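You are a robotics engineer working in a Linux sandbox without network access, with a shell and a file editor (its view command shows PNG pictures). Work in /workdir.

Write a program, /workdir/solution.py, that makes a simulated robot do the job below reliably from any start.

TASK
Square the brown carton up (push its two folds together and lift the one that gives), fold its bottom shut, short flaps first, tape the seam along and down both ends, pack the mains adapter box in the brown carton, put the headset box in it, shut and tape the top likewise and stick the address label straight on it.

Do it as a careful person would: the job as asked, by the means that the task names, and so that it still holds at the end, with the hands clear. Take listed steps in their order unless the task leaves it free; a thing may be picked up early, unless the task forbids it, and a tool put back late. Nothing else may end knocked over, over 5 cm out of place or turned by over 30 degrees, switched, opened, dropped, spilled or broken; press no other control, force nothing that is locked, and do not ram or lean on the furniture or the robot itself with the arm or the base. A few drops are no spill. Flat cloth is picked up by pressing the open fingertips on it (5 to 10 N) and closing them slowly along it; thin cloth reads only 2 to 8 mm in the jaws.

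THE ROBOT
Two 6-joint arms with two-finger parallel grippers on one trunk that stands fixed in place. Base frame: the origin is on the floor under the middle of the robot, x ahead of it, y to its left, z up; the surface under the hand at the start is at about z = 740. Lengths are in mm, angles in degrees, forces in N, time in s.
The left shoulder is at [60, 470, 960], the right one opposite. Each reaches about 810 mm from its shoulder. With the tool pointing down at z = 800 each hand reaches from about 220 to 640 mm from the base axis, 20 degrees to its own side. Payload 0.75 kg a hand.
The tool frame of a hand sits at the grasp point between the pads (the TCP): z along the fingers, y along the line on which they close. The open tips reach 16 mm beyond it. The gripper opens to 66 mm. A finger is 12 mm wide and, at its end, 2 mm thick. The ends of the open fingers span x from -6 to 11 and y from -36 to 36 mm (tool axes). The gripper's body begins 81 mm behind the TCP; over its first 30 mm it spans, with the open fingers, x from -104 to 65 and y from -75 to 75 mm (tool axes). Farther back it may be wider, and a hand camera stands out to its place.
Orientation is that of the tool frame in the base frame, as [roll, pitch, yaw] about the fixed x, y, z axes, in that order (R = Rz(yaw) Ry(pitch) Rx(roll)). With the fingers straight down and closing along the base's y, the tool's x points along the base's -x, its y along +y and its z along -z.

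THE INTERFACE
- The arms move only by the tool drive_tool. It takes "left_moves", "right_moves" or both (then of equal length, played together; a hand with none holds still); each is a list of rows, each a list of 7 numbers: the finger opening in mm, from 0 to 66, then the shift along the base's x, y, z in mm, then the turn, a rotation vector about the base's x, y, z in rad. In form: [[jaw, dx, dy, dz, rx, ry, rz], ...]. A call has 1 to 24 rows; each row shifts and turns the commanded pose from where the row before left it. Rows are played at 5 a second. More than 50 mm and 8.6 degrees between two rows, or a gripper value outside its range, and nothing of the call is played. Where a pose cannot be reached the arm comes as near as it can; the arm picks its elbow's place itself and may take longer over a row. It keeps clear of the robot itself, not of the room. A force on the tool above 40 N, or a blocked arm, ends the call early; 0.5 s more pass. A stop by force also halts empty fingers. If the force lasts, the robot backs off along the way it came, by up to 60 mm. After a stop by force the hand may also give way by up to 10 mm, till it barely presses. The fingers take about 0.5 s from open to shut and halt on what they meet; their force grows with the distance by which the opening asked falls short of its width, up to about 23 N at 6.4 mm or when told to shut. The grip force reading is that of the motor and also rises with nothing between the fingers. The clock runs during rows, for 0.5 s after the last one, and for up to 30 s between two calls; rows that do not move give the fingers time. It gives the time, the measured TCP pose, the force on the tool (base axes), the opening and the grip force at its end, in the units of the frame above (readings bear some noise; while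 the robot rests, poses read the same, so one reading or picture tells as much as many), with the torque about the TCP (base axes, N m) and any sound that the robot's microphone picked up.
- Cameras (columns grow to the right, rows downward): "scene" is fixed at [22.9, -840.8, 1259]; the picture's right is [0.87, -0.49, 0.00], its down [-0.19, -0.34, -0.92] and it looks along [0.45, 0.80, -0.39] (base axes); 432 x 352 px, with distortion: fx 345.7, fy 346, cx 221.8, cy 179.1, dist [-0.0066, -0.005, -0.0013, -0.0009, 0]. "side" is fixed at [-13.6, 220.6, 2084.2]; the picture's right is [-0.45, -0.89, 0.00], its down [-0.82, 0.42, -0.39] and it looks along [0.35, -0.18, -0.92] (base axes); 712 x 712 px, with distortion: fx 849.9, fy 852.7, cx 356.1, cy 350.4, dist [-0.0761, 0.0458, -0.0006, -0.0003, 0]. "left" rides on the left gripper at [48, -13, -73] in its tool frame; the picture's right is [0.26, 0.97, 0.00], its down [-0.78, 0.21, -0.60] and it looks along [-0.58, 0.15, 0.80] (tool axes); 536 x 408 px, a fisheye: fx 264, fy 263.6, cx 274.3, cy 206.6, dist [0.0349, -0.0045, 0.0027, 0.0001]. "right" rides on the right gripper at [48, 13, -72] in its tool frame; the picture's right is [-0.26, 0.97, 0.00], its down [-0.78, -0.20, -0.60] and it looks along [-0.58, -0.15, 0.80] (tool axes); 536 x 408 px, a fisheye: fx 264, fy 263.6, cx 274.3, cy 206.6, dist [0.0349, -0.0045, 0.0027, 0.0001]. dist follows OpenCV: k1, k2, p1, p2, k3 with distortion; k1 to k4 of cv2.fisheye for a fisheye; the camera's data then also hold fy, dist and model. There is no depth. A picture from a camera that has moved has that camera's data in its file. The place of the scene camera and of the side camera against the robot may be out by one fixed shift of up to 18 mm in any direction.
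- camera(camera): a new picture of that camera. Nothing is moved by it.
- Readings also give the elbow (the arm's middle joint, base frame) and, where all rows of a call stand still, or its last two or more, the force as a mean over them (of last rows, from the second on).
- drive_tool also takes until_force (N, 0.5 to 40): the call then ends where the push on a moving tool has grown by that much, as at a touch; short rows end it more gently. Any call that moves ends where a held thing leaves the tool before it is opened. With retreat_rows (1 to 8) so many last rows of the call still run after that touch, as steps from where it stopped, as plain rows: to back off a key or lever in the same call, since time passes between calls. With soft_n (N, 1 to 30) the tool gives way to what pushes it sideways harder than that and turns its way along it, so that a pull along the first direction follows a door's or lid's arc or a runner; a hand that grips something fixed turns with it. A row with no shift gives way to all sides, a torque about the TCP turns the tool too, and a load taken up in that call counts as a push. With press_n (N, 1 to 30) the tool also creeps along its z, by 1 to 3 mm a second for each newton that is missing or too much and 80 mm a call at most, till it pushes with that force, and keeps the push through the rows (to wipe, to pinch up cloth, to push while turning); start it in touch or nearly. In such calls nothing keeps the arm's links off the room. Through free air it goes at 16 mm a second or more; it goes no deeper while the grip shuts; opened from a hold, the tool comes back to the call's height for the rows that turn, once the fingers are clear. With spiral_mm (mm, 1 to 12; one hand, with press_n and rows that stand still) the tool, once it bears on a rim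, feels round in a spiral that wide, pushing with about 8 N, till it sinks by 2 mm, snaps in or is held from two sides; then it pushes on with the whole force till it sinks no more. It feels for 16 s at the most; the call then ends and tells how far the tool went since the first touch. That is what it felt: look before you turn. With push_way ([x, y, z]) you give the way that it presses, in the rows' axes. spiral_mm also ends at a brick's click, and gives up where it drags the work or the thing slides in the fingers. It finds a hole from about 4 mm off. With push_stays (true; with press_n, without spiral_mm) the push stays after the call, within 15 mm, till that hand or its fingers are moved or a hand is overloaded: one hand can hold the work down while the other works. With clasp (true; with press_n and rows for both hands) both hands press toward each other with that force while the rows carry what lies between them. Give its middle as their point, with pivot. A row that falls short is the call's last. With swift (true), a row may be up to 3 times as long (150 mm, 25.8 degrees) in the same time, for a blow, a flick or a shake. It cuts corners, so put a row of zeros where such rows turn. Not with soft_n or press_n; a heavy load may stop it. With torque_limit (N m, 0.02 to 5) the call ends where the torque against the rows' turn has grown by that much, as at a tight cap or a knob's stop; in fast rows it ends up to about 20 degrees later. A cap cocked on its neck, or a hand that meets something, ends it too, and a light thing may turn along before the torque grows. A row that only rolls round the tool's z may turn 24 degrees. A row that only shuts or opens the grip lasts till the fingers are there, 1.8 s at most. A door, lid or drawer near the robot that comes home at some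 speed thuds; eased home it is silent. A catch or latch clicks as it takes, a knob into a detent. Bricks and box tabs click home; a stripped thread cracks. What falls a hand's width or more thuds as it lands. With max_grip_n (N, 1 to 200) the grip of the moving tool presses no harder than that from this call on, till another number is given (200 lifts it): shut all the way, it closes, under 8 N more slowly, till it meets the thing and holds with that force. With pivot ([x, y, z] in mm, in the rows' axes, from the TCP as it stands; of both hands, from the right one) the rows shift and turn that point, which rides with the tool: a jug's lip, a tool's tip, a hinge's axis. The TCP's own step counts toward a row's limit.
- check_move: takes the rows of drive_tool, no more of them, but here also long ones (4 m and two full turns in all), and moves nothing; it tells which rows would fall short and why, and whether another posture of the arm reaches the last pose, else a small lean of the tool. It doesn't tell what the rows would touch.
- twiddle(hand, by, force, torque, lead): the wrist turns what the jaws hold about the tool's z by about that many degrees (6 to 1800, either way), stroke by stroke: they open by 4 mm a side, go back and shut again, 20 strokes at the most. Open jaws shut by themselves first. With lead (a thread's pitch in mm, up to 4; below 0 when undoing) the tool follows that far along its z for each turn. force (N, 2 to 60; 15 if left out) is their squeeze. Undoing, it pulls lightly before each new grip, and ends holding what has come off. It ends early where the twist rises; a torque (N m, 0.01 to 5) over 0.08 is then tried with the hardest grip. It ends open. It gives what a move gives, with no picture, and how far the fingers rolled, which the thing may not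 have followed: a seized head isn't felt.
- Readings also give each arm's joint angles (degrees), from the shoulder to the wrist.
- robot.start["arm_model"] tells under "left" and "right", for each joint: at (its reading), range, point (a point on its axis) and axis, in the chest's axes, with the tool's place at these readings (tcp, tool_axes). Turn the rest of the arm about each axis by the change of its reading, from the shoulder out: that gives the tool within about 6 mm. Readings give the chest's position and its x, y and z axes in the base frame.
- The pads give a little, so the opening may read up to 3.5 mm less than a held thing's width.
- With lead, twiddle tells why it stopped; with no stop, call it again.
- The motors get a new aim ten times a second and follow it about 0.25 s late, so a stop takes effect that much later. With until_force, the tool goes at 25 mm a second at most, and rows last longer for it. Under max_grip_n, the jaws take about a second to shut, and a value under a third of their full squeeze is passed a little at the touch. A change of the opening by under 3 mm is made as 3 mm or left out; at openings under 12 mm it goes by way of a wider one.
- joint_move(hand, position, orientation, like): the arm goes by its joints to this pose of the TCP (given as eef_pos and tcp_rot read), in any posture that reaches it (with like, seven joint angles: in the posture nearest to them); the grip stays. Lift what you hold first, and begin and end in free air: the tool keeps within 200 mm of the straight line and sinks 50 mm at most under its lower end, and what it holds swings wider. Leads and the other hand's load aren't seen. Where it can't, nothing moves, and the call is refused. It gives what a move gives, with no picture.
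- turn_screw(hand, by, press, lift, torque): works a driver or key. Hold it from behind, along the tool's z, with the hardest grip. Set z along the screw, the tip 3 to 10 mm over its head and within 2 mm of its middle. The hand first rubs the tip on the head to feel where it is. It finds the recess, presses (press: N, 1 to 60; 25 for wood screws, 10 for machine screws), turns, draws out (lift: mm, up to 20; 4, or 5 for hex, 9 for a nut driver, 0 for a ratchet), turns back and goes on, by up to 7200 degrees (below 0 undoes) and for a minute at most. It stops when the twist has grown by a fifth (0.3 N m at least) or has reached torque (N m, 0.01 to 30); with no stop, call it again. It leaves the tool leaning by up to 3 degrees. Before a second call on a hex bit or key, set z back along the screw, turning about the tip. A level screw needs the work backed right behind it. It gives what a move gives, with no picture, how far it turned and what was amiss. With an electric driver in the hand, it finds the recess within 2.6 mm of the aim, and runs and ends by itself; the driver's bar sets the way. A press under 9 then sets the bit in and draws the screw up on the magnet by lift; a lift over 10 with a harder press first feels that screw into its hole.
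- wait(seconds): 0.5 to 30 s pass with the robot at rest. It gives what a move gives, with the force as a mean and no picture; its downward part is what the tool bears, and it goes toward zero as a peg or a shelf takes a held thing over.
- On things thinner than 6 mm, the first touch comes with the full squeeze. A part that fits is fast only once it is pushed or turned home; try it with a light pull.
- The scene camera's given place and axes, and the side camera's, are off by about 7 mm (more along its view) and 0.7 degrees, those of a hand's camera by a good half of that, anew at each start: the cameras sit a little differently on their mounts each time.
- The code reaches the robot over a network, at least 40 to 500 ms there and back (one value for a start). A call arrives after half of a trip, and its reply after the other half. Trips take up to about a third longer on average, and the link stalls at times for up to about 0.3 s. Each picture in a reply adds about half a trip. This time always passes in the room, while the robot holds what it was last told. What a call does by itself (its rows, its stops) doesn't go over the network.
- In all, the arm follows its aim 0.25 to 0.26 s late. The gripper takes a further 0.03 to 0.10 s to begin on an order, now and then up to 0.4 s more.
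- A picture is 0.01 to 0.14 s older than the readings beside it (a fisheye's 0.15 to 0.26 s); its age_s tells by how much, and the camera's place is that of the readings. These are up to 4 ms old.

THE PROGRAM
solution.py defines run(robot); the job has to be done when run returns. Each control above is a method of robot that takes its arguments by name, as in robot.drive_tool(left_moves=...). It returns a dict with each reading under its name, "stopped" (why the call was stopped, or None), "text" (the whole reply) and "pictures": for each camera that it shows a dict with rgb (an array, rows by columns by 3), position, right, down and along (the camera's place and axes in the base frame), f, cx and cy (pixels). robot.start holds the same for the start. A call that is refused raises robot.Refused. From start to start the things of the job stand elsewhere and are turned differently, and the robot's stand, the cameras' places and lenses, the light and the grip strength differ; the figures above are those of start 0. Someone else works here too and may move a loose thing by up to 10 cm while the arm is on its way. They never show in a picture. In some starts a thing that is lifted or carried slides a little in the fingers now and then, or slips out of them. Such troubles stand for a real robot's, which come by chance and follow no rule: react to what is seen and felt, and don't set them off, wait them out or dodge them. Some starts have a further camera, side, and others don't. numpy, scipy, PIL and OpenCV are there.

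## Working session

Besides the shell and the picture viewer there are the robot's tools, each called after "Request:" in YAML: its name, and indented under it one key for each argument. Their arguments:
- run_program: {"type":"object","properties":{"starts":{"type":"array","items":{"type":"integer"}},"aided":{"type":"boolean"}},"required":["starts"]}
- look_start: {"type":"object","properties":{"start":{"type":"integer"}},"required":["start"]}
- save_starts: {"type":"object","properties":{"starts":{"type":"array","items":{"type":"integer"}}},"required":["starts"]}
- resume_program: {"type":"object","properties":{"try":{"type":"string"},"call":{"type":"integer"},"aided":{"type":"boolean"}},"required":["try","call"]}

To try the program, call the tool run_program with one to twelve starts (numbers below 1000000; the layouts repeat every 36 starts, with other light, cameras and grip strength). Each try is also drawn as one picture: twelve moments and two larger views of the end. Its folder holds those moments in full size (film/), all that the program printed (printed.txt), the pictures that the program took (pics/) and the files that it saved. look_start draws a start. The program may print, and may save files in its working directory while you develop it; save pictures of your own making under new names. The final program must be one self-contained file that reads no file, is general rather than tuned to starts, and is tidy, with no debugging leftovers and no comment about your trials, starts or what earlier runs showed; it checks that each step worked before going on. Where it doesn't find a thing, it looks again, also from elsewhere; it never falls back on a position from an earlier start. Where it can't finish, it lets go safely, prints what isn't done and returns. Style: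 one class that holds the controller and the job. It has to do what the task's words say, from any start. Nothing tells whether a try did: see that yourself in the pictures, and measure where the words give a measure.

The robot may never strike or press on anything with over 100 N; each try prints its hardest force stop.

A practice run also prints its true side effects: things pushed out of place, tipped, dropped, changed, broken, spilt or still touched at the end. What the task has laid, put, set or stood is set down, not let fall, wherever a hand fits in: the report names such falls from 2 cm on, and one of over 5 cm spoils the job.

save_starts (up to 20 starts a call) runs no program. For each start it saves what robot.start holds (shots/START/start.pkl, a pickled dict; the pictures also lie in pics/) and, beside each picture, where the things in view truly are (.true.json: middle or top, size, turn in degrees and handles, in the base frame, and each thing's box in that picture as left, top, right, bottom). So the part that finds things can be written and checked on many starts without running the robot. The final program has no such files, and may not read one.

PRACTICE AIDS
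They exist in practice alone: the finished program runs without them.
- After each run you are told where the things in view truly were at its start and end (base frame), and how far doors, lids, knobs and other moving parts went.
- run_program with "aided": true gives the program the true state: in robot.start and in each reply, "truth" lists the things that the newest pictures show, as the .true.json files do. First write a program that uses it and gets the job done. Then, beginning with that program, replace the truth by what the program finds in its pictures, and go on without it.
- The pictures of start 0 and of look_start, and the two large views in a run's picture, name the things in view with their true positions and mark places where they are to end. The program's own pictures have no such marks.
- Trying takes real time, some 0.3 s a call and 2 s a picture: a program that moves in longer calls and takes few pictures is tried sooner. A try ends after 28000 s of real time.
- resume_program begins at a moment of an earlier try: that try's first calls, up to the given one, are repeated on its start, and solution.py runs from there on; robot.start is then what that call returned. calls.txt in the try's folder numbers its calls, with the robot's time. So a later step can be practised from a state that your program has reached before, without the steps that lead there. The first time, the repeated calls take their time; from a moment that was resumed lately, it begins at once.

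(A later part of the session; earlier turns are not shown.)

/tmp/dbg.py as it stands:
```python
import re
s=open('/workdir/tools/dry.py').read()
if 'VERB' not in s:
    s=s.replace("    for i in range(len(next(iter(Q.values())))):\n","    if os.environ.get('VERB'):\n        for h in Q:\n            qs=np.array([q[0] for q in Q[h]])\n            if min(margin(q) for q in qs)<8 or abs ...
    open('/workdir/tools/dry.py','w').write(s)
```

```bash
cd /workdir; wc -l src/main.py; cat solution.py; cat tools/dbg.py
```

```text
1567 src/main.py
import sys; sys.path.insert(0,'/workdir/tools')
from dbg import *
def run(robot):
    d=Dbg(robot,2400); d.trace=('push_folds','fold_long_flaps','tape_motion','fold_short_flaps','stand_motion','square_motion','lay_label','pull_label','flip_motion','carry_motion','pack_motion','take_box','take_gun','put_gun_back','splay_motion'); d.pics=(); d.go(most=3)
"""dev subclass: logs pictures+truth, checkpoints, watchdog"""
import sys,os,pickle,time,glob,threading,traceback; sys.path.insert(0,'/workdir/src')
import main; from main import *
np.set_printoptions(precision=1,suppress=True,linewidth=200)
def watchdog(limit):
    def end(): print('WATCHDOG'); sys.stdout.flush(); os._exit(3)
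    t=threading.Timer(limit,end); t.daemon=True; t.start()
class Spy:
    def __init__(s,robot,owner): s._r=robot; s._o=owner; s.start=robot.start; s.Refused=robot.Refused
    def __getattr__(s,n):
        def call(**k):
            r=getattr(s._r,n)(**k); s._o.calls+=1
            for t in r.get('truth') or []: s._o.T[t['name'].replace('brown carton ','').replace('brown ','')]=dict(t,t=r.get('time_s',s._o.reading['time_s']))
            return r
        return call
class Dbg(Packer):
    def __init__(s,robot,limit=900,load=None):
        watchdog(limit); s.T={}; s.calls=0; s.n=0; s.log=open('log.txt','w',buffering=1)
        if load is None: pickle.dump(robot.start,open('start.pkl','wb')); super().__init__(Spy(robot,s))
        else: s.restore(robot,load)
    def restore(s,robot,load):
        s.__dict__.update(pickle.load(open(glob.glob('/workdir/runs/%s/ck_%s.pkl'%load)[0],'rb'))); s.robot=Spy(robot,s); s.reading=robot.start
    def ck(s,name):
        pickle.dump({k:v for k,v in s.__dict__.items() if k not in('robot','reading','log','trace','pics')},open('ck_%s.pkl'%name,'wb')); s.say('ck',name,'call',s.calls)
    def say(s,*a): print('%4.0f'%s.reading['time_s'],*a,file=s.log)
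    def develop(s,hand,rgb,read):
        v=super().develop(hand,rgb,read); s.n+=1; v['n']=s.n
        pickle.dump(dict(hand=hand,rgb=cv2.imencode('.png',np.ascontiguousarray(rgb))[1],read=read,T=dict(s.T),t=s.reading['time_s'],by=[f.name for f in traceback.extract_stack() if f.filename.endswith('main.py')],
            state={k:getattr(s,k) for k in('offset','mount','tint','top','carton','things','grip')}),open('v%03d.pkl'%s.n,'wb'))
        return v
    # ---- truth logging
    G=(np.eye(2),np.zeros(2),0.)
    def mine(s,p): R,t,dy=s.G; return np.r_[R@vec(*p[:2])+t,p[2]+dy]
    def true_carton(s):
        T=s.T; c=(vec(*T['carton']['centre'])+vec(*T['back wall']['centre']))/2
        return s.mine(np.r_[c[:2],T['carton']['yaw']]),c[2]
    def flaps(s): return ' '.join('%s%.0f'%(''.join(w[0] for w in k.split()[:2]),v['now']) for k,v in sorted(s.T.items(),key=lambda kv:kv[0].split()[1:]+[kv[0]]) if 'now' in v and ('flap' in k or k=='left wall') and abs(v['now'])>2.5)
    def shot(s,tag,cams=('scene',)):
        if s.trial is not None: return
        for c in cams:
            if c in s.robot.start["pictures"] or c!="side": cv2.imwrite('s%03d_%s_%s.jpg'%(s.calls,tag,c),s.robot.camera(camera=c)['pictures'][c]['rgb'][...,::-1])
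        try: c,z=s.true_carton(); s.say(' .',tag,c,'z%.0f'%z,'tilt',s.T['carton']['tilt'],s.flaps(),s.heard[-60:]); s.heard=''
        except KeyError: s.say(' .',tag)
    def calibrate(s,views):
        super().calibrate(views)
        if 'back wall' in s.T:
            c=s.true_carton()[0]; dy=wrap(s.carton[2]-c[2],180); R=rot(Z,dy)[:2,:2]; s.G=(R,s.carton[:2]-R@c[:2],dy); s.say('calib',s.offset,'gauge',s.G[1],'%.1f'%dy)
    def look_at_carton(s,*a,**k):
        try: return super().look_at_carton(*a,**k)
        finally:
            try: c,z=s.true_carton(); e=s.carton[:3]-c; e[2]=wrap(e[2],180); s.say('look',s.carton.round(),'err',e,'z%.0f'%z,s.flaps(),'fit',s.lastfit)
            except KeyError: s.say('look',s.carton.round(),'fit',s.lastfit)
    def fit(s,*a,**k): r=super().fit(*a,**k); s.lastfit=(r[1],round(r[2],2)); return r
    def find(s,name,*a,**k):
        p=super().find(name,*a,**k); t=s.T.get('blue tape gun' if name==GUN else name)
        e=None if p is None or t is None else p-s.mine(vec(*t['centre'][:2],t['yaw']+90*(name==LABEL)))
        if e is not None: e[2]=wrap(e[2],180)
        s.say('find',name,p,'err',e,s.lastfit); return p
    def inspect_tape(s):
        r=super().inspect_tape(); s.say('tape',*[''.join('?' if x!=x else str(int(np.clip(x*20+.5,0,9))) for x in a) for a in r],s.flaps(),s.lastfit); return r
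    def make_plan(s): t=time.process_time(); r=super().make_plan(); s.say('plan',s.plan,'edge',s.edge,'cpu %.0f'%(time.process_time()-t)); return r
    def measure_grip(s):
        try: super().measure_grip()
        finally:
            p,R=s.grip; s.say('grip',p,'beta %.1f'%math.degrees(math.asin(R[0,2])),'y',R[:,1].round(2).tolist(),s.lastfit)
    trace=(); pics=('scene',)
    def play(s,paths,**k):
        try: super().play(paths,**k)
        finally:
            st=[f for f in traceback.extract_stack() if f.filename.endswith('main.py')]; w=[f for f in st if f.name in s.trace]
            if w:
                loc=lambda v:np.array([v@s.along,v@s.across,v[2]]).round().astype(int)
                def one(h):
                    p,R=s.tool(h); return '%s tip%s lag%s F%s g%.1f'%(h[0],loc(s.fingertip(h)-s.at(0,0,0)),loc(p+R@TIP-s.fingertip(h)),loc(vec(*s.reading[h+'_ft_force'])),s.gap(h))
                s.say('  L%d'%w[-1].lineno,' | '.join(map(one,paths)),s.heard[-30:]); s.heard=''
                if s.pics: s.shot('L%d'%w[-1].lineno,s.pics)
    adopt=True
    def err(s,carton):
        try: e=carton[:3]-s.true_carton()[0]; e[2]=wrap(e[2],180); return e
        except KeyError: return None
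    def glance(s,hands=HANDS,**k):
        if s.trial is not None: return
        was=s.carton; who=traceback.extract_stack()[-2].name
        try: super().glance(hands,**k); ok=''
        except RuntimeError:
            ok='REJECT'
            if s.adopt: raise
        finally: s.say('glance',who,s.lastcarton[0].round(),'err',s.err(s.lastcarton[0]),'was',s.err(was),s.lastcarton[1:],s.flaps())
        if not s.adopt and not(who=='take' and was[6]>80) and norm(was[:2]-s.carton[:2])<15: s.assume(was,s.top)
    def fit_carton(s,*a,**k): r=super().fit_carton(*a,**k); s.lastcarton=(r[0],r[1],round(r[2],2)); s.lastfit=s.lastcarton[1:]; return r
    def lag(s,hand):
        l=super().lag(hand)
        if s.trial is None and not s.trace: s.say('  lag',hand,vec(l@s.along,l@s.across,l[2]),'at',((s.goal[hand][0]-s.at(0,0,0))@rot(Z,s.carton[2])).round(),s.heard[-30:]); s.heard=''
        return l
    def is_packed(s,name): r=super().is_packed(name); t=s.T.get(name,{}); s.say('packed',name,r,((vec(*t['centre'])-s.at(0,0,0))@rot(Z,s.carton[2])).round() if t else '',t.get('yaw'),t.get('tilt')); return r
    def plan_opening(s,**k): r=super().plan_opening(**k); s.say('opening',s.plan['opening'],{k[:5]:round(v) for k,v in s.clearances(r).items() if v<25}); return r
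    def park_motion(s,n,p):
        if s.trial is None: s.say('park',n,p)
        super().park_motion(n,p)
    def attempt(s,name,step):
        try: step()
        except Exception as e:
            s.say('FAIL',name,repr(e),[(f.name,f.lineno) for f in traceback.extract_tb(e.__traceback__) if f.filename.endswith('main.py')],'call',s.calls); print('FAIL',name,repr(e)[:120]); s.shot('fail',('scene','side'))
            s.fails=getattr(s,'fails',0)+1
            if s.fails>=s.most or not isinstance(e,(RuntimeError,s.robot.Refused)): raise StopIteration
            return False
        names=[n for n,_ in Packer.steps(s)]
        if name in names: s.ck(str(names.index(name)))
        return True
    def steps(s): return super().steps()[s.span]
    def go(s,first=0,last=99,most=4):
        s.span=slice(first,last+1); s.most=most; s.fails=0
        try: s.run()
        except StopIteration: print('given up')
        import resource; s.say('end cpu %.0f'%time.process_time(),'MB',resource.getrusage(0).ru_maxrss//1000)
def hook(name):
    def f(s,*a,**k):
        r=getattr(Packer,name)(s,*a,**k); s.shot(name); return r
    setattr(Dbg,name,f)
for name in'drag_motion push_folds stand_motion fold_long_flaps take_gun tape_motion take_box pull_label'.split(): hook(name)
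```

```bash
cd /workdir; sed -n 1,420p src/main.py
```

```text
"""Erect, pack, tape and label the brown carton with two arms and the cameras on their hands.

Lengths are in mm, angles in degrees and forces in N, in the base frame unless said otherwise.
A place is (x, y, yaw). The carton's own frame has a along its seam (from the left hand's end to
the right hand's), b across it (away from the robot) and z up from the hinges of its upper flaps.
"""
import itertools
import math

import cv2
import numpy as np
from scipy.spatial import KDTree
from scipy.spatial.transform import Rotation


def vec(*values):
    return np.array(values, float)


def sin(angle):
    return math.sin(math.radians(angle))


def cos(angle):
    return math.cos(math.radians(angle))


def cross(a, b):
    return vec(a[1] * b[2] - a[2] * b[1], a[2] * b[0] - a[0] * b[2], a[0] * b[1] - a[1] * b[0])


def norm(v):
    return math.sqrt(v @ v)


def unit(v):
    return v / (norm(v) + 1e-12)


def heading(yaw):
    return vec(cos(yaw), sin(yaw), 0)


def lean(toward, tilt):
    """The direction that leans by tilt from straight down toward a level direction."""
    return toward * sin(tilt) - Z * cos(tilt)


def rot(axis, angle):
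    x, y, z = unit(axis)
    skew = np.array([[0, -z, y], [z, 0, -x], [-y, x, 0]])
    return EYE + sin(angle) * skew + (1 - cos(angle)) * skew @ skew


def rotvec(matrix):
    return Rotation.from_matrix(matrix).as_rotvec()


def frame(z, x):
    """The axes whose z is given and whose x lies as near as it can to the given one."""
    z = unit(z)
    x = unit(x - z * (x @ z))
    return np.array([x, cross(z, x), z]).T


def wrap(angle, period=360):
    return (angle + period / 2) % period - period / 2


def grid(*axes):
    return np.array(list(itertools.product(*axes)), float)


def disc(x, y, radius, *levels):
    return np.array([(x + radius * cos(a), y + radius * sin(a), z) for z in levels for a in range(0, 360, 12)])


def placed(points, place, z):
    return points @ rot(Z, place[2]).T + vec(place[0], place[1], z)


EYE, NOUGHT = np.eye(3), np.zeros(3)
X, Y, Z = EYE
HANDS = ("left", "right")
SIDE = {"left": -1, "right": 1}

# The arms: geometry, joint ranges and how far the soft joints give (degrees per N m).
SHOULDER = {"left": vec(60, 470, 960), "right": vec(60, -470, 960)}
UPPER_ARM, FOREARM, TOOL, REACH = 305.94, 300, 199.7, 599
LOWEST, HIGHEST = vec(-175, -104, 2, -175, -105, -175), vec(175, 70, 178, 175, 126, 175)
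COMPLIANCE = vec(0.6, 0.4, 0.35, 0.7, 0.7, 2.5)

# The hand, in its tool frame.
TIP, CORNER = vec(5, 0, 16), vec(8.7, 0, 16)
FINGER = np.array([(x, y, z) for xs, y, z in (((-1, 11), 2, 16), ((-8, 14), 7, 0), ((-16, 18), 13, -20),
                                              ((-32, -5, 22), 24, -52)) for x in xs], float)
FINGER_END = np.vstack([grid((-1, 8.7), (33, 34.1), (16,)), grid((-7.6, 16.8), (33, 46.9), (-20,))])
BODY = np.vstack([grid((-36, 22), range(-75, 76, 30), (-81, -111)), grid((-104, -70), (-22, 22), (-88, -125)),
                  grid((65,), (-26, 0, 26), (-70, -98)), grid((-28, 28), (-28, 28), (-150, -215))])

# Pictures are redrawn as by a pinhole camera; WOBBLE is how far a camera may be from where it is reckoned.
PICTURE, FOCAL, CENTRE = (720, 520), 240, vec(360, 260)
WOBBLE = vec(2.5, 2.5, 2.5, 0.35, 0.35, 0.35)

# Planning: the cells of the table's map, the room to keep from things, and the cost of parking a box.
XS, YS = np.arange(100, 900, 10), np.arange(-800, 560, 10)
ROOM, PARKING = 18, 4

# The things. The carton's upper hinges are at SLEEVE while it stands on open flaps, else at UPRIGHT.
TABLE, SLEEVE, UPRIGHT = 740, 916, 842
CARTON, ADAPTER, HEADSET, LABEL, GUN = "carton", "mains adapter box", "headset box", "address label", "tape gun"
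BOXES = {ADAPTER: ("teal", vec(100, 54, 36)), HEADSET: ("pink", vec(85, 52, 32))}
LABEL_Z, GUN_Z, GUN_WEIGHT = 815, 769, 4.3
ROLLER, NOSE = vec(141, -51, 0), vec(153, -14, -29)
GUN_PARTS = [grid((-152, -25), (-26, -7), (-15, 15)), disc(35, 10, 35, 24.5)]
GUN_BODY = np.vstack([disc(35, 10, 53, -27, 27)[::3], grid((100, 153), (-63, -20), (-29, 29))])
# Room that each thing takes: middle, half sizes, corner radius and height, in its own frame.
SOLIDS = {ADAPTER: [(0, 0, 50, 27, 0, 36)], HEADSET: [(0, 0, 42.5, 26, 0, 32)],
          LABEL: [(26, 0, 59, 60, 0, 75), (0, 0, 57, 38, 0, 77)],
          GUN: [(-88, -16, 66, 11, 0, 46), (35, 10, 0, 0, 53, 60), (110, -35, 43, 28, 0, 58)]}


class Packer:
    """The controller and the job."""

    def __init__(self, robot):
        self.robot = robot
        self.reading = robot.start
        self.heard = ""
        self.offset = {hand: np.zeros(6) for hand in HANDS}
        self.goal, self.aim, self.sent, self.push, self.drift, self.lens, self.mount, self.tint = ({} for _ in range(8))
        self.jaw, self.held = dict.fromkeys(HANDS, 66.0), dict.fromkeys(HANDS)
        for hand in HANDS:
            self.resync(hand)
            self.set_up_camera(hand)
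        self.trial = None
        self.things, self.plan = {}, {}
        self.edge, self.bare, self.backdrop = None, None, None
        self.top, self.carton, self.along, self.across = None, None, X, Y
        self.grip = None

    # ---------------------------------------------------------------- kinematics

    @staticmethod
    def links(hand, q):
        """The tool's position and axes, and each joint's axis and a point on it."""
        side, shoulder = SIDE[hand], SHOULDER[hand]
        base = rot(Z, side * q[0])
        elbow = shoulder + base @ rot(Y, q[1]) @ vec(60, 0, 300)
        fore = base @ rot(Y, q[1] + q[2])
        wrist = elbow + FOREARM * fore[:, 2]
        rolled = fore @ rot(Z, side * q[3])
        axes = rolled @ rot(Y, q[4]) @ rot(Z, side * q[5])
        joints = np.array([side * Z, base[:, 1], base[:, 1], side * fore[:, 2], rolled[:, 1], side * axes[:, 2]])
        return wrist + TOOL * axes[:, 2], axes, joints, np.array([shoulder, shoulder, elbow, wrist, wrist, wrist])

    def tool(self, hand, q=None):
        """The tool's position and axes at these joint angles, or where it is aimed."""
        return self.links(hand, self.aim[hand] if q is None else q)[:2]

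    def joints(self, hand):
        return np.delete(vec(*self.reading[hand + "_joint angles"]), 2) + self.offset[hand]

    def fingertip(self, hand):
        position, axes = self.tool(hand, self.joints(hand))
        return position + axes @ TIP

    def gap(self, hand):
        return self.reading[hand + "_finger_gap"]

    def margin(self, hand, q):
        read = q - self.offset[hand]
        return min((read - LOWEST).min(), (HIGHEST - read).min())

    def solve(self, hand, point, axes, part, like=None):
        """Joint angles that bring a part of the tool to a point, and by how much the tool had to lean for it."""
        side, outward, lever = SIDE[hand], point - SHOULDER[hand], part + TOOL * Z
        for slack in range(26):
            leant = rot(cross(axes @ lever, outward), slack) @ axes if slack else axes
            wrist = outward - leant @ lever
            far = norm(wrist)
            if not 100 < far < REACH:
                continue
            turn, rise = np.degrees([math.atan2(wrist[1], wrist[0]), math.acos(wrist[2] / far)])
            upper = math.degrees(math.acos((UPPER_ARM ** 2 + far ** 2 - FOREARM ** 2) / (2 * UPPER_ARM * far)))
            lower = math.degrees(math.acos((FOREARM ** 2 + far ** 2 - UPPER_ARM ** 2) / (2 * FOREARM * far)))
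            m = (rot(Z, turn) @ rot(Y, rise + lower)).T @ leant
            postures = [np.r_[side * turn, rise - upper - 11.31, upper + lower + 11.31, np.degrees(
                [side * math.atan2(s * m[1, 2], s * m[0, 2]), s * math.acos(max(-1, min(1, m[2, 2]))),
                 side * math.atan2(s * m[2, 1], -s * m[2, 0])])] for s in ((1,) if like is None else (1, -1))]
            q = postures[0] if like is None else min(postures, key=lambda p: np.abs(p - like).sum())
            if self.margin(hand, q) > 1:
                return q, slack
        raise RuntimeError(f"the {hand} arm cannot reach {point.round()}")

    def command(self, hand, q, push):
        """The pose to command so that the soft joints come to q against weight, friction and a push."""
        position, axes, joints, points = self.links(hand, q)

        def torques(point, force):
            return (np.cross(point - points, force) * joints).sum(1) / 1000

        weight = sum(torques(point, -10 * mass * Z) * (np.arange(6) <= last) for mass, point, last in
                     ((1.0, points[2], 1), (0.6, points[3], 2), (0.9, points[3] + 80 * axes[:, 2], 5)))
        bend = COMPLIANCE * (torques(position, push[:3]) + joints @ push[3:])
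        friction = vec(0.32, 0.2, 0.28, 0.15, 0.15, 0.33) + abs(weight) * vec(0, 0.058, 0.055, 0, 0, 0)
        sag = -weight * vec(0, 0.13, 0.12, 0.6, 0.6, 0)
        if hand == "right" and self.grip is not None:
            load = COMPLIANCE * torques(position + axes @ vec(52, 0, 45), GUN_WEIGHT * Z)
            sag, friction = sag + load, friction + 0.15 * abs(load)
        change = q - self.aim[hand] + 0.3 * (bend - COMPLIANCE * (
            torques(position, self.push[hand][:3]) + joints @ self.push[hand][3:]))
        self.drift[hand] = np.clip(self.drift[hand] + change / 0.1, -1, 1)
        self.aim[hand], self.push[hand] = q, push
        return self.tool(hand, q - self.offset[hand] + bend + sag + friction * self.drift[hand])

    # ---------------------------------------------------------------- moving

    @staticmethod
    def pose(point, axes, jaw, force=NOUGHT, part=TIP):
        """A waypoint that brings a part of the tool to a point and pushes there with a force."""
        return point, axes, part, jaw, force

    def shifted(self, hand, shift, jaw=None):
        point, axes, part, opening, _ = self.goal[hand]
        return point + shift, axes, part, opening if jaw is None else jaw, NOUGHT

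    def lag(self, hand):
        """The way from where the hand's working part is to where it is aimed."""
        if self.trial is not None:
            return NOUGHT
        position, axes = self.tool(hand, self.joints(hand))
        return self.goal[hand][0] - position - axes @ self.goal[hand][2]

    def note(self, reply):
        self.reading = reply
        self.heard += reply.get("heard") or ""

    def resync(self, hand):
        self.aim[hand], self.push[hand], self.drift[hand] = self.joints(hand), np.zeros(6), np.zeros(6)
        self.sent[hand] = self.tool(hand, self.aim[hand] - self.offset[hand])
        self.goal[hand] = self.pose(*self.tool(hand), self.jaw[hand], part=NOUGHT)

    def anchor(self, hand, waypoint):
        """Go to a pose in free air by an absolute move, from which later rows are counted."""
        position, axes = self.sent[hand] = self.command(hand, self.solve(hand, *waypoint[:3])[0], np.zeros(6))
        self.goal[hand], read = waypoint, self.aim[hand] - self.offset[hand]
        self.note(self.robot.joint_move(
            hand=hand, position=position.tolist(), like=np.insert(read, 2, 0).tolist(),
            orientation=Rotation.from_matrix(axes).as_euler("xyz", degrees=True).tolist()))

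    def play(self, paths, **options):
        """Drive the hands through lists of (joint angles, jaw, push)."""
        for first in range(0, max(map(len, paths.values())), 24):
            rows = {hand + "_moves": [self.row(hand, *point) for point in path[first:first + 24]]
                    for hand, path in paths.items()}
            self.note(self.robot.drive_tool(**rows, **options))
            trouble = self.reading["stopped"] or next((key for key in self.reading if "out of reach" in key), None)
            if trouble:
                for hand in HANDS:
                    self.resync(hand)
                raise RuntimeError(f"a move was cut short ({trouble})")

    def row(self, hand, q, jaw, push):
        position, axes = self.command(hand, q, push)
        was_position, was_axes = self.sent[hand]
        shift, turn = position - was_position, rotvec(axes @ was_axes.T)
        shift, turn = unit(shift) * min(norm(shift), 49.5), unit(turn) * min(norm(turn), 0.149)
        self.sent[hand] = was_position + shift, Rotation.from_rotvec(turn).as_matrix() @ was_axes
        self.jaw[hand] = jaw
        return [float(jaw), *shift.tolist(), *turn.tolist()]

    def move(self, left=None, right=None, step=30, turn=6, **options):
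        """Move one hand or both along straight lines through waypoints, by about step mm a row."""
        routes = {hand: route if isinstance(route, list) else [route]
                  for hand, route in zip(HANDS, (left, right)) if route is not None}
        if self.trial is not None:
            for hand, route in routes.items():
                for waypoint in route:
                    self.imagine(hand, waypoint, self.aim[hand])
            return
        last = {hand: self.goal[hand] for hand in routes}
        paths = {hand: [(self.aim[hand],)] for hand in routes}
        for goals in zip(*routes.values()):
            legs = {hand: (last[hand], goal, rotvec(goal[1] @ last[hand][1].T)) for hand, goal in zip(routes, goals)}
            count = math.ceil(max(max(norm(b[0] - b[1] @ b[2] - a[0] + a[1] @ a[2]) / step, norm(b[4] - a[4]) / 2.5,
                                      math.degrees(norm(spin)) / turn, 1) for a, b, spin in legs.values()) - 1e-6)
            for hand, (a, b, spin) in legs.items():
                for t in np.arange(1, count + 1) / count:
                    point, part, force = (a[i] + t * (b[i] - a[i]) for i in (0, 2, 4))
                    axes = rot(spin, t * math.degrees(norm(spin))) @ a[1]
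                    q = self.solve(hand, point, axes, part, paths[hand][-1][0])[0]
                    self.expect(np.abs(q - paths[hand][-1][0]).max() < 60, f"the {hand} wrist would whirl round")
                    paths[hand].append((q, b[3], np.r_[force, cross(axes @ part, force) / 1000]))
                last[hand] = b
        self.goal.update(last)
        self.play({hand: path[1:] for hand, path in paths.items()}, **options)

    def both(self, waypoint, stages, **options):
        """Move both hands through waypoint(hand, *stage) for each stage."""
        self.move(*([waypoint(hand, *stage) for stage in stages] for hand in HANDS), **options)

    def swing(self, left=None, right=None):
        """Go by the joints through free air, arching over what stands in the way."""
        goals = {hand: goal for hand, goal in zip(HANDS, (left, right)) if goal is not None}
        if self.trial is not None:
            for hand, goal in goals.items():
                self.imagine(hand, goal, None)
            return
        curves = {hand: self.arch(hand, self.solve(hand, *goal[:3])[0]) for hand, goal in goals.items()}
        count = 1
        for hand, curve in curves.items():
            qs = np.array([curve(t) for t in np.linspace(0, 1, 13)])
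            poses = [self.tool(hand, q) for q in qs]
            count = max(count, 12 * np.abs(np.diff(qs, axis=0)).max() / 9, *(
                12 * max(norm(b[0] - a[0]) / 34, norm(rotvec(b[1] @ a[1].T)) / 0.12) for a, b in zip(poses, poses[1:])))
        times = np.arange(1, math.ceil(count) + 1) / math.ceil(count)
        self.goal.update(goals)
        self.play({hand: [(curve(t), goals[hand][3], np.zeros(6)) for t in times] for hand, curve in curves.items()})

    def arch(self, hand, goal):
        start = self.aim[hand]

        def curve(height):
            return lambda t: start + t * (goal - start) - vec(0, height * sin(180 * t), 0, 0, 0, 0)

        def cost(height):
            points = np.vstack([self.hand_points(hand, curve(height)(t), 66) for t in np.linspace(0.1, 0.9, 9)])
            return 0.3 * height + sum(max(0, 30 - room) for room in self.clearances(points, True).values())

        return curve(min(range(0, 25, 4), key=cost))

    def settle(self):
        self.note(self.robot.wait(seconds=0.5))

    def rest_pose(self, hand):
        return self.pose(vec(300, -300 * SIDE[hand], 1040), frame(-Z, -heading(45 * SIDE[hand])), 66)

    @staticmethod
    def expect(condition, trouble):
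        if not condition:
            raise RuntimeError(trouble)

    # ---------------------------------------------------------------- planning

    def hand_points(self, hand, q, jaw):
        position, axes = self.tool(hand, q)
        finger = FINGER + Y * jaw / 2
        points = [BODY, finger, finger * vec(1, -1, 1)]
        if hand == "right" and self.grip is not None:
            points.append((GUN_BODY - self.grip[0]) @ self.grip[1])
        return position + np.vstack(points) @ axes.T

    def clearances(self, points, with_carton=False):
        """How far a cloud of points keeps from each thing, the robot's stand and the leaflet."""
        solids = {name: (place, SOLIDS[name]) for name, place in self.things.items()}
        solids["stand"] = vec(0, 0, 0), [(0, 0, 182, 700, 0, 88), (60, 470, 0, 0, 130, 260), (60, -470, 0, 0, 130, 260)]
        if with_carton and self.carton is not None:
            corners = (np.vstack([part for _, part in self.carton_shape(self.carton)]) - self.at(0, 0, 0))
            halves = np.abs(corners @ self.along).max(), np.abs(corners @ self.across).max()
            solids[CARTON] = self.carton, [(0, 0, *halves, 0, corners[:, 2].max() + self.at(0, 0, 0)[2] - TABLE)]
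        room = {}
        for name, (place, parts) in solids.items():
            local = (points - vec(place[0], place[1], TABLE)) @ rot(Z, place[2])
            room[name] = math.inf
            for u, v, half_u, half_v, radius, height in parts:
                out = np.abs(local[:, :2] - (u, v)) - (half_u, half_v)
                aside = np.hypot(*np.maximum(out, 0).T) + np.minimum(out.max(1), 0) - radius
                above = local[:, 2] - height
                apart = np.hypot(np.maximum(aside, 0), np.maximum(above, 0)) + np.minimum(np.maximum(aside, above), 0)
                room[name] = min(room[name], apart.min())
        if self.backdrop is not None:
            foot = np.interp(points[:, 1], YS, self.backdrop)
            room["leaflet"] = np.maximum(foot + 0.33 * (points[:, 2] - TABLE) - points[:, 0], points[:, 2] - 1010).min()
        return room

    def imagine(self, hand, waypoint, like):
        q, slack = self.solve(hand, *waypoint[:3], like)
        self.aim[hand], self.goal[hand] = q, waypoint
        strain = slack + max(0, 6 - self.margin(hand, q)) + 0.7 * max(0, 11 - abs(q[4]))
        self.expect(strain < self.trial["limit"] and (like is None or np.abs(q - like).max() < 120), "too awkward")
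        self.trial["strain"] = max(self.trial["strain"], strain)
        self.trial["points"].append(self.hand_points(hand, q, waypoint[3]))

    def rehearse(self, motion, limit=math.inf, ignore=(), with_carton=False, beside=None, parking=math.inf):
        """Go through a motion in thought: how awkward and cramped it is, and the room that it takes.
        It may be done beside the open carton at a place. A box in the way costs no more than parking it."""
        kept = dict(vars(self), aim=dict(self.aim), goal=dict(self.goal), held=dict(self.held))
        try:
            if beside is not None:
                self.assume(np.r_[beside, 90, -15, 0, -15, 0], UPRIGHT)
            self.trial = trial = {"strain": 0, "cost": 0, "limit": limit, "points": []}
            motion()
            points = np.vstack(trial["points"])
            return trial["strain"] + trial["cost"] + sum(
                min(max(0, (3 if name == "stand" else ROOM) - room), parking if name in BOXES else math.inf)
                for name, room in self.clearances(points, with_carton).items() if name not in ignore), points
        except RuntimeError:
            return math.inf, None
        finally:
            vars(self).update(kept)

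    def choose(self, options, motion, dislike=lambda option: 0, **rehearsal):
        """The option with which a motion goes best, what that costs and the room that it takes."""
        best = None, math.inf, None
        for disliked, option in sorted(((dislike(option), option) for option in options), key=lambda pair: pair[0]):
            if disliked >= best[1]:
                break
            cost, points = self.rehearse(lambda: motion(option), best[1] - disliked, **rehearsal)
            if cost + disliked < best[1]:
                best = option, cost + disliked, points
        self.expect(best[0] is not None, "there is no way within the arms' reach")
        return best

    def assume(self, carton, top):
        """Take the carton to be at (x, y, yaw, skew and its near, right, far and left flaps' angles)."""
        self.top = top
        self.carton = None if carton is None else np.r_[carton, np.zeros(8 - len(carton))]
        if carton is not None:
            self.along, self.across = heading(carton[2]), heading(carton[2] + 90)
```

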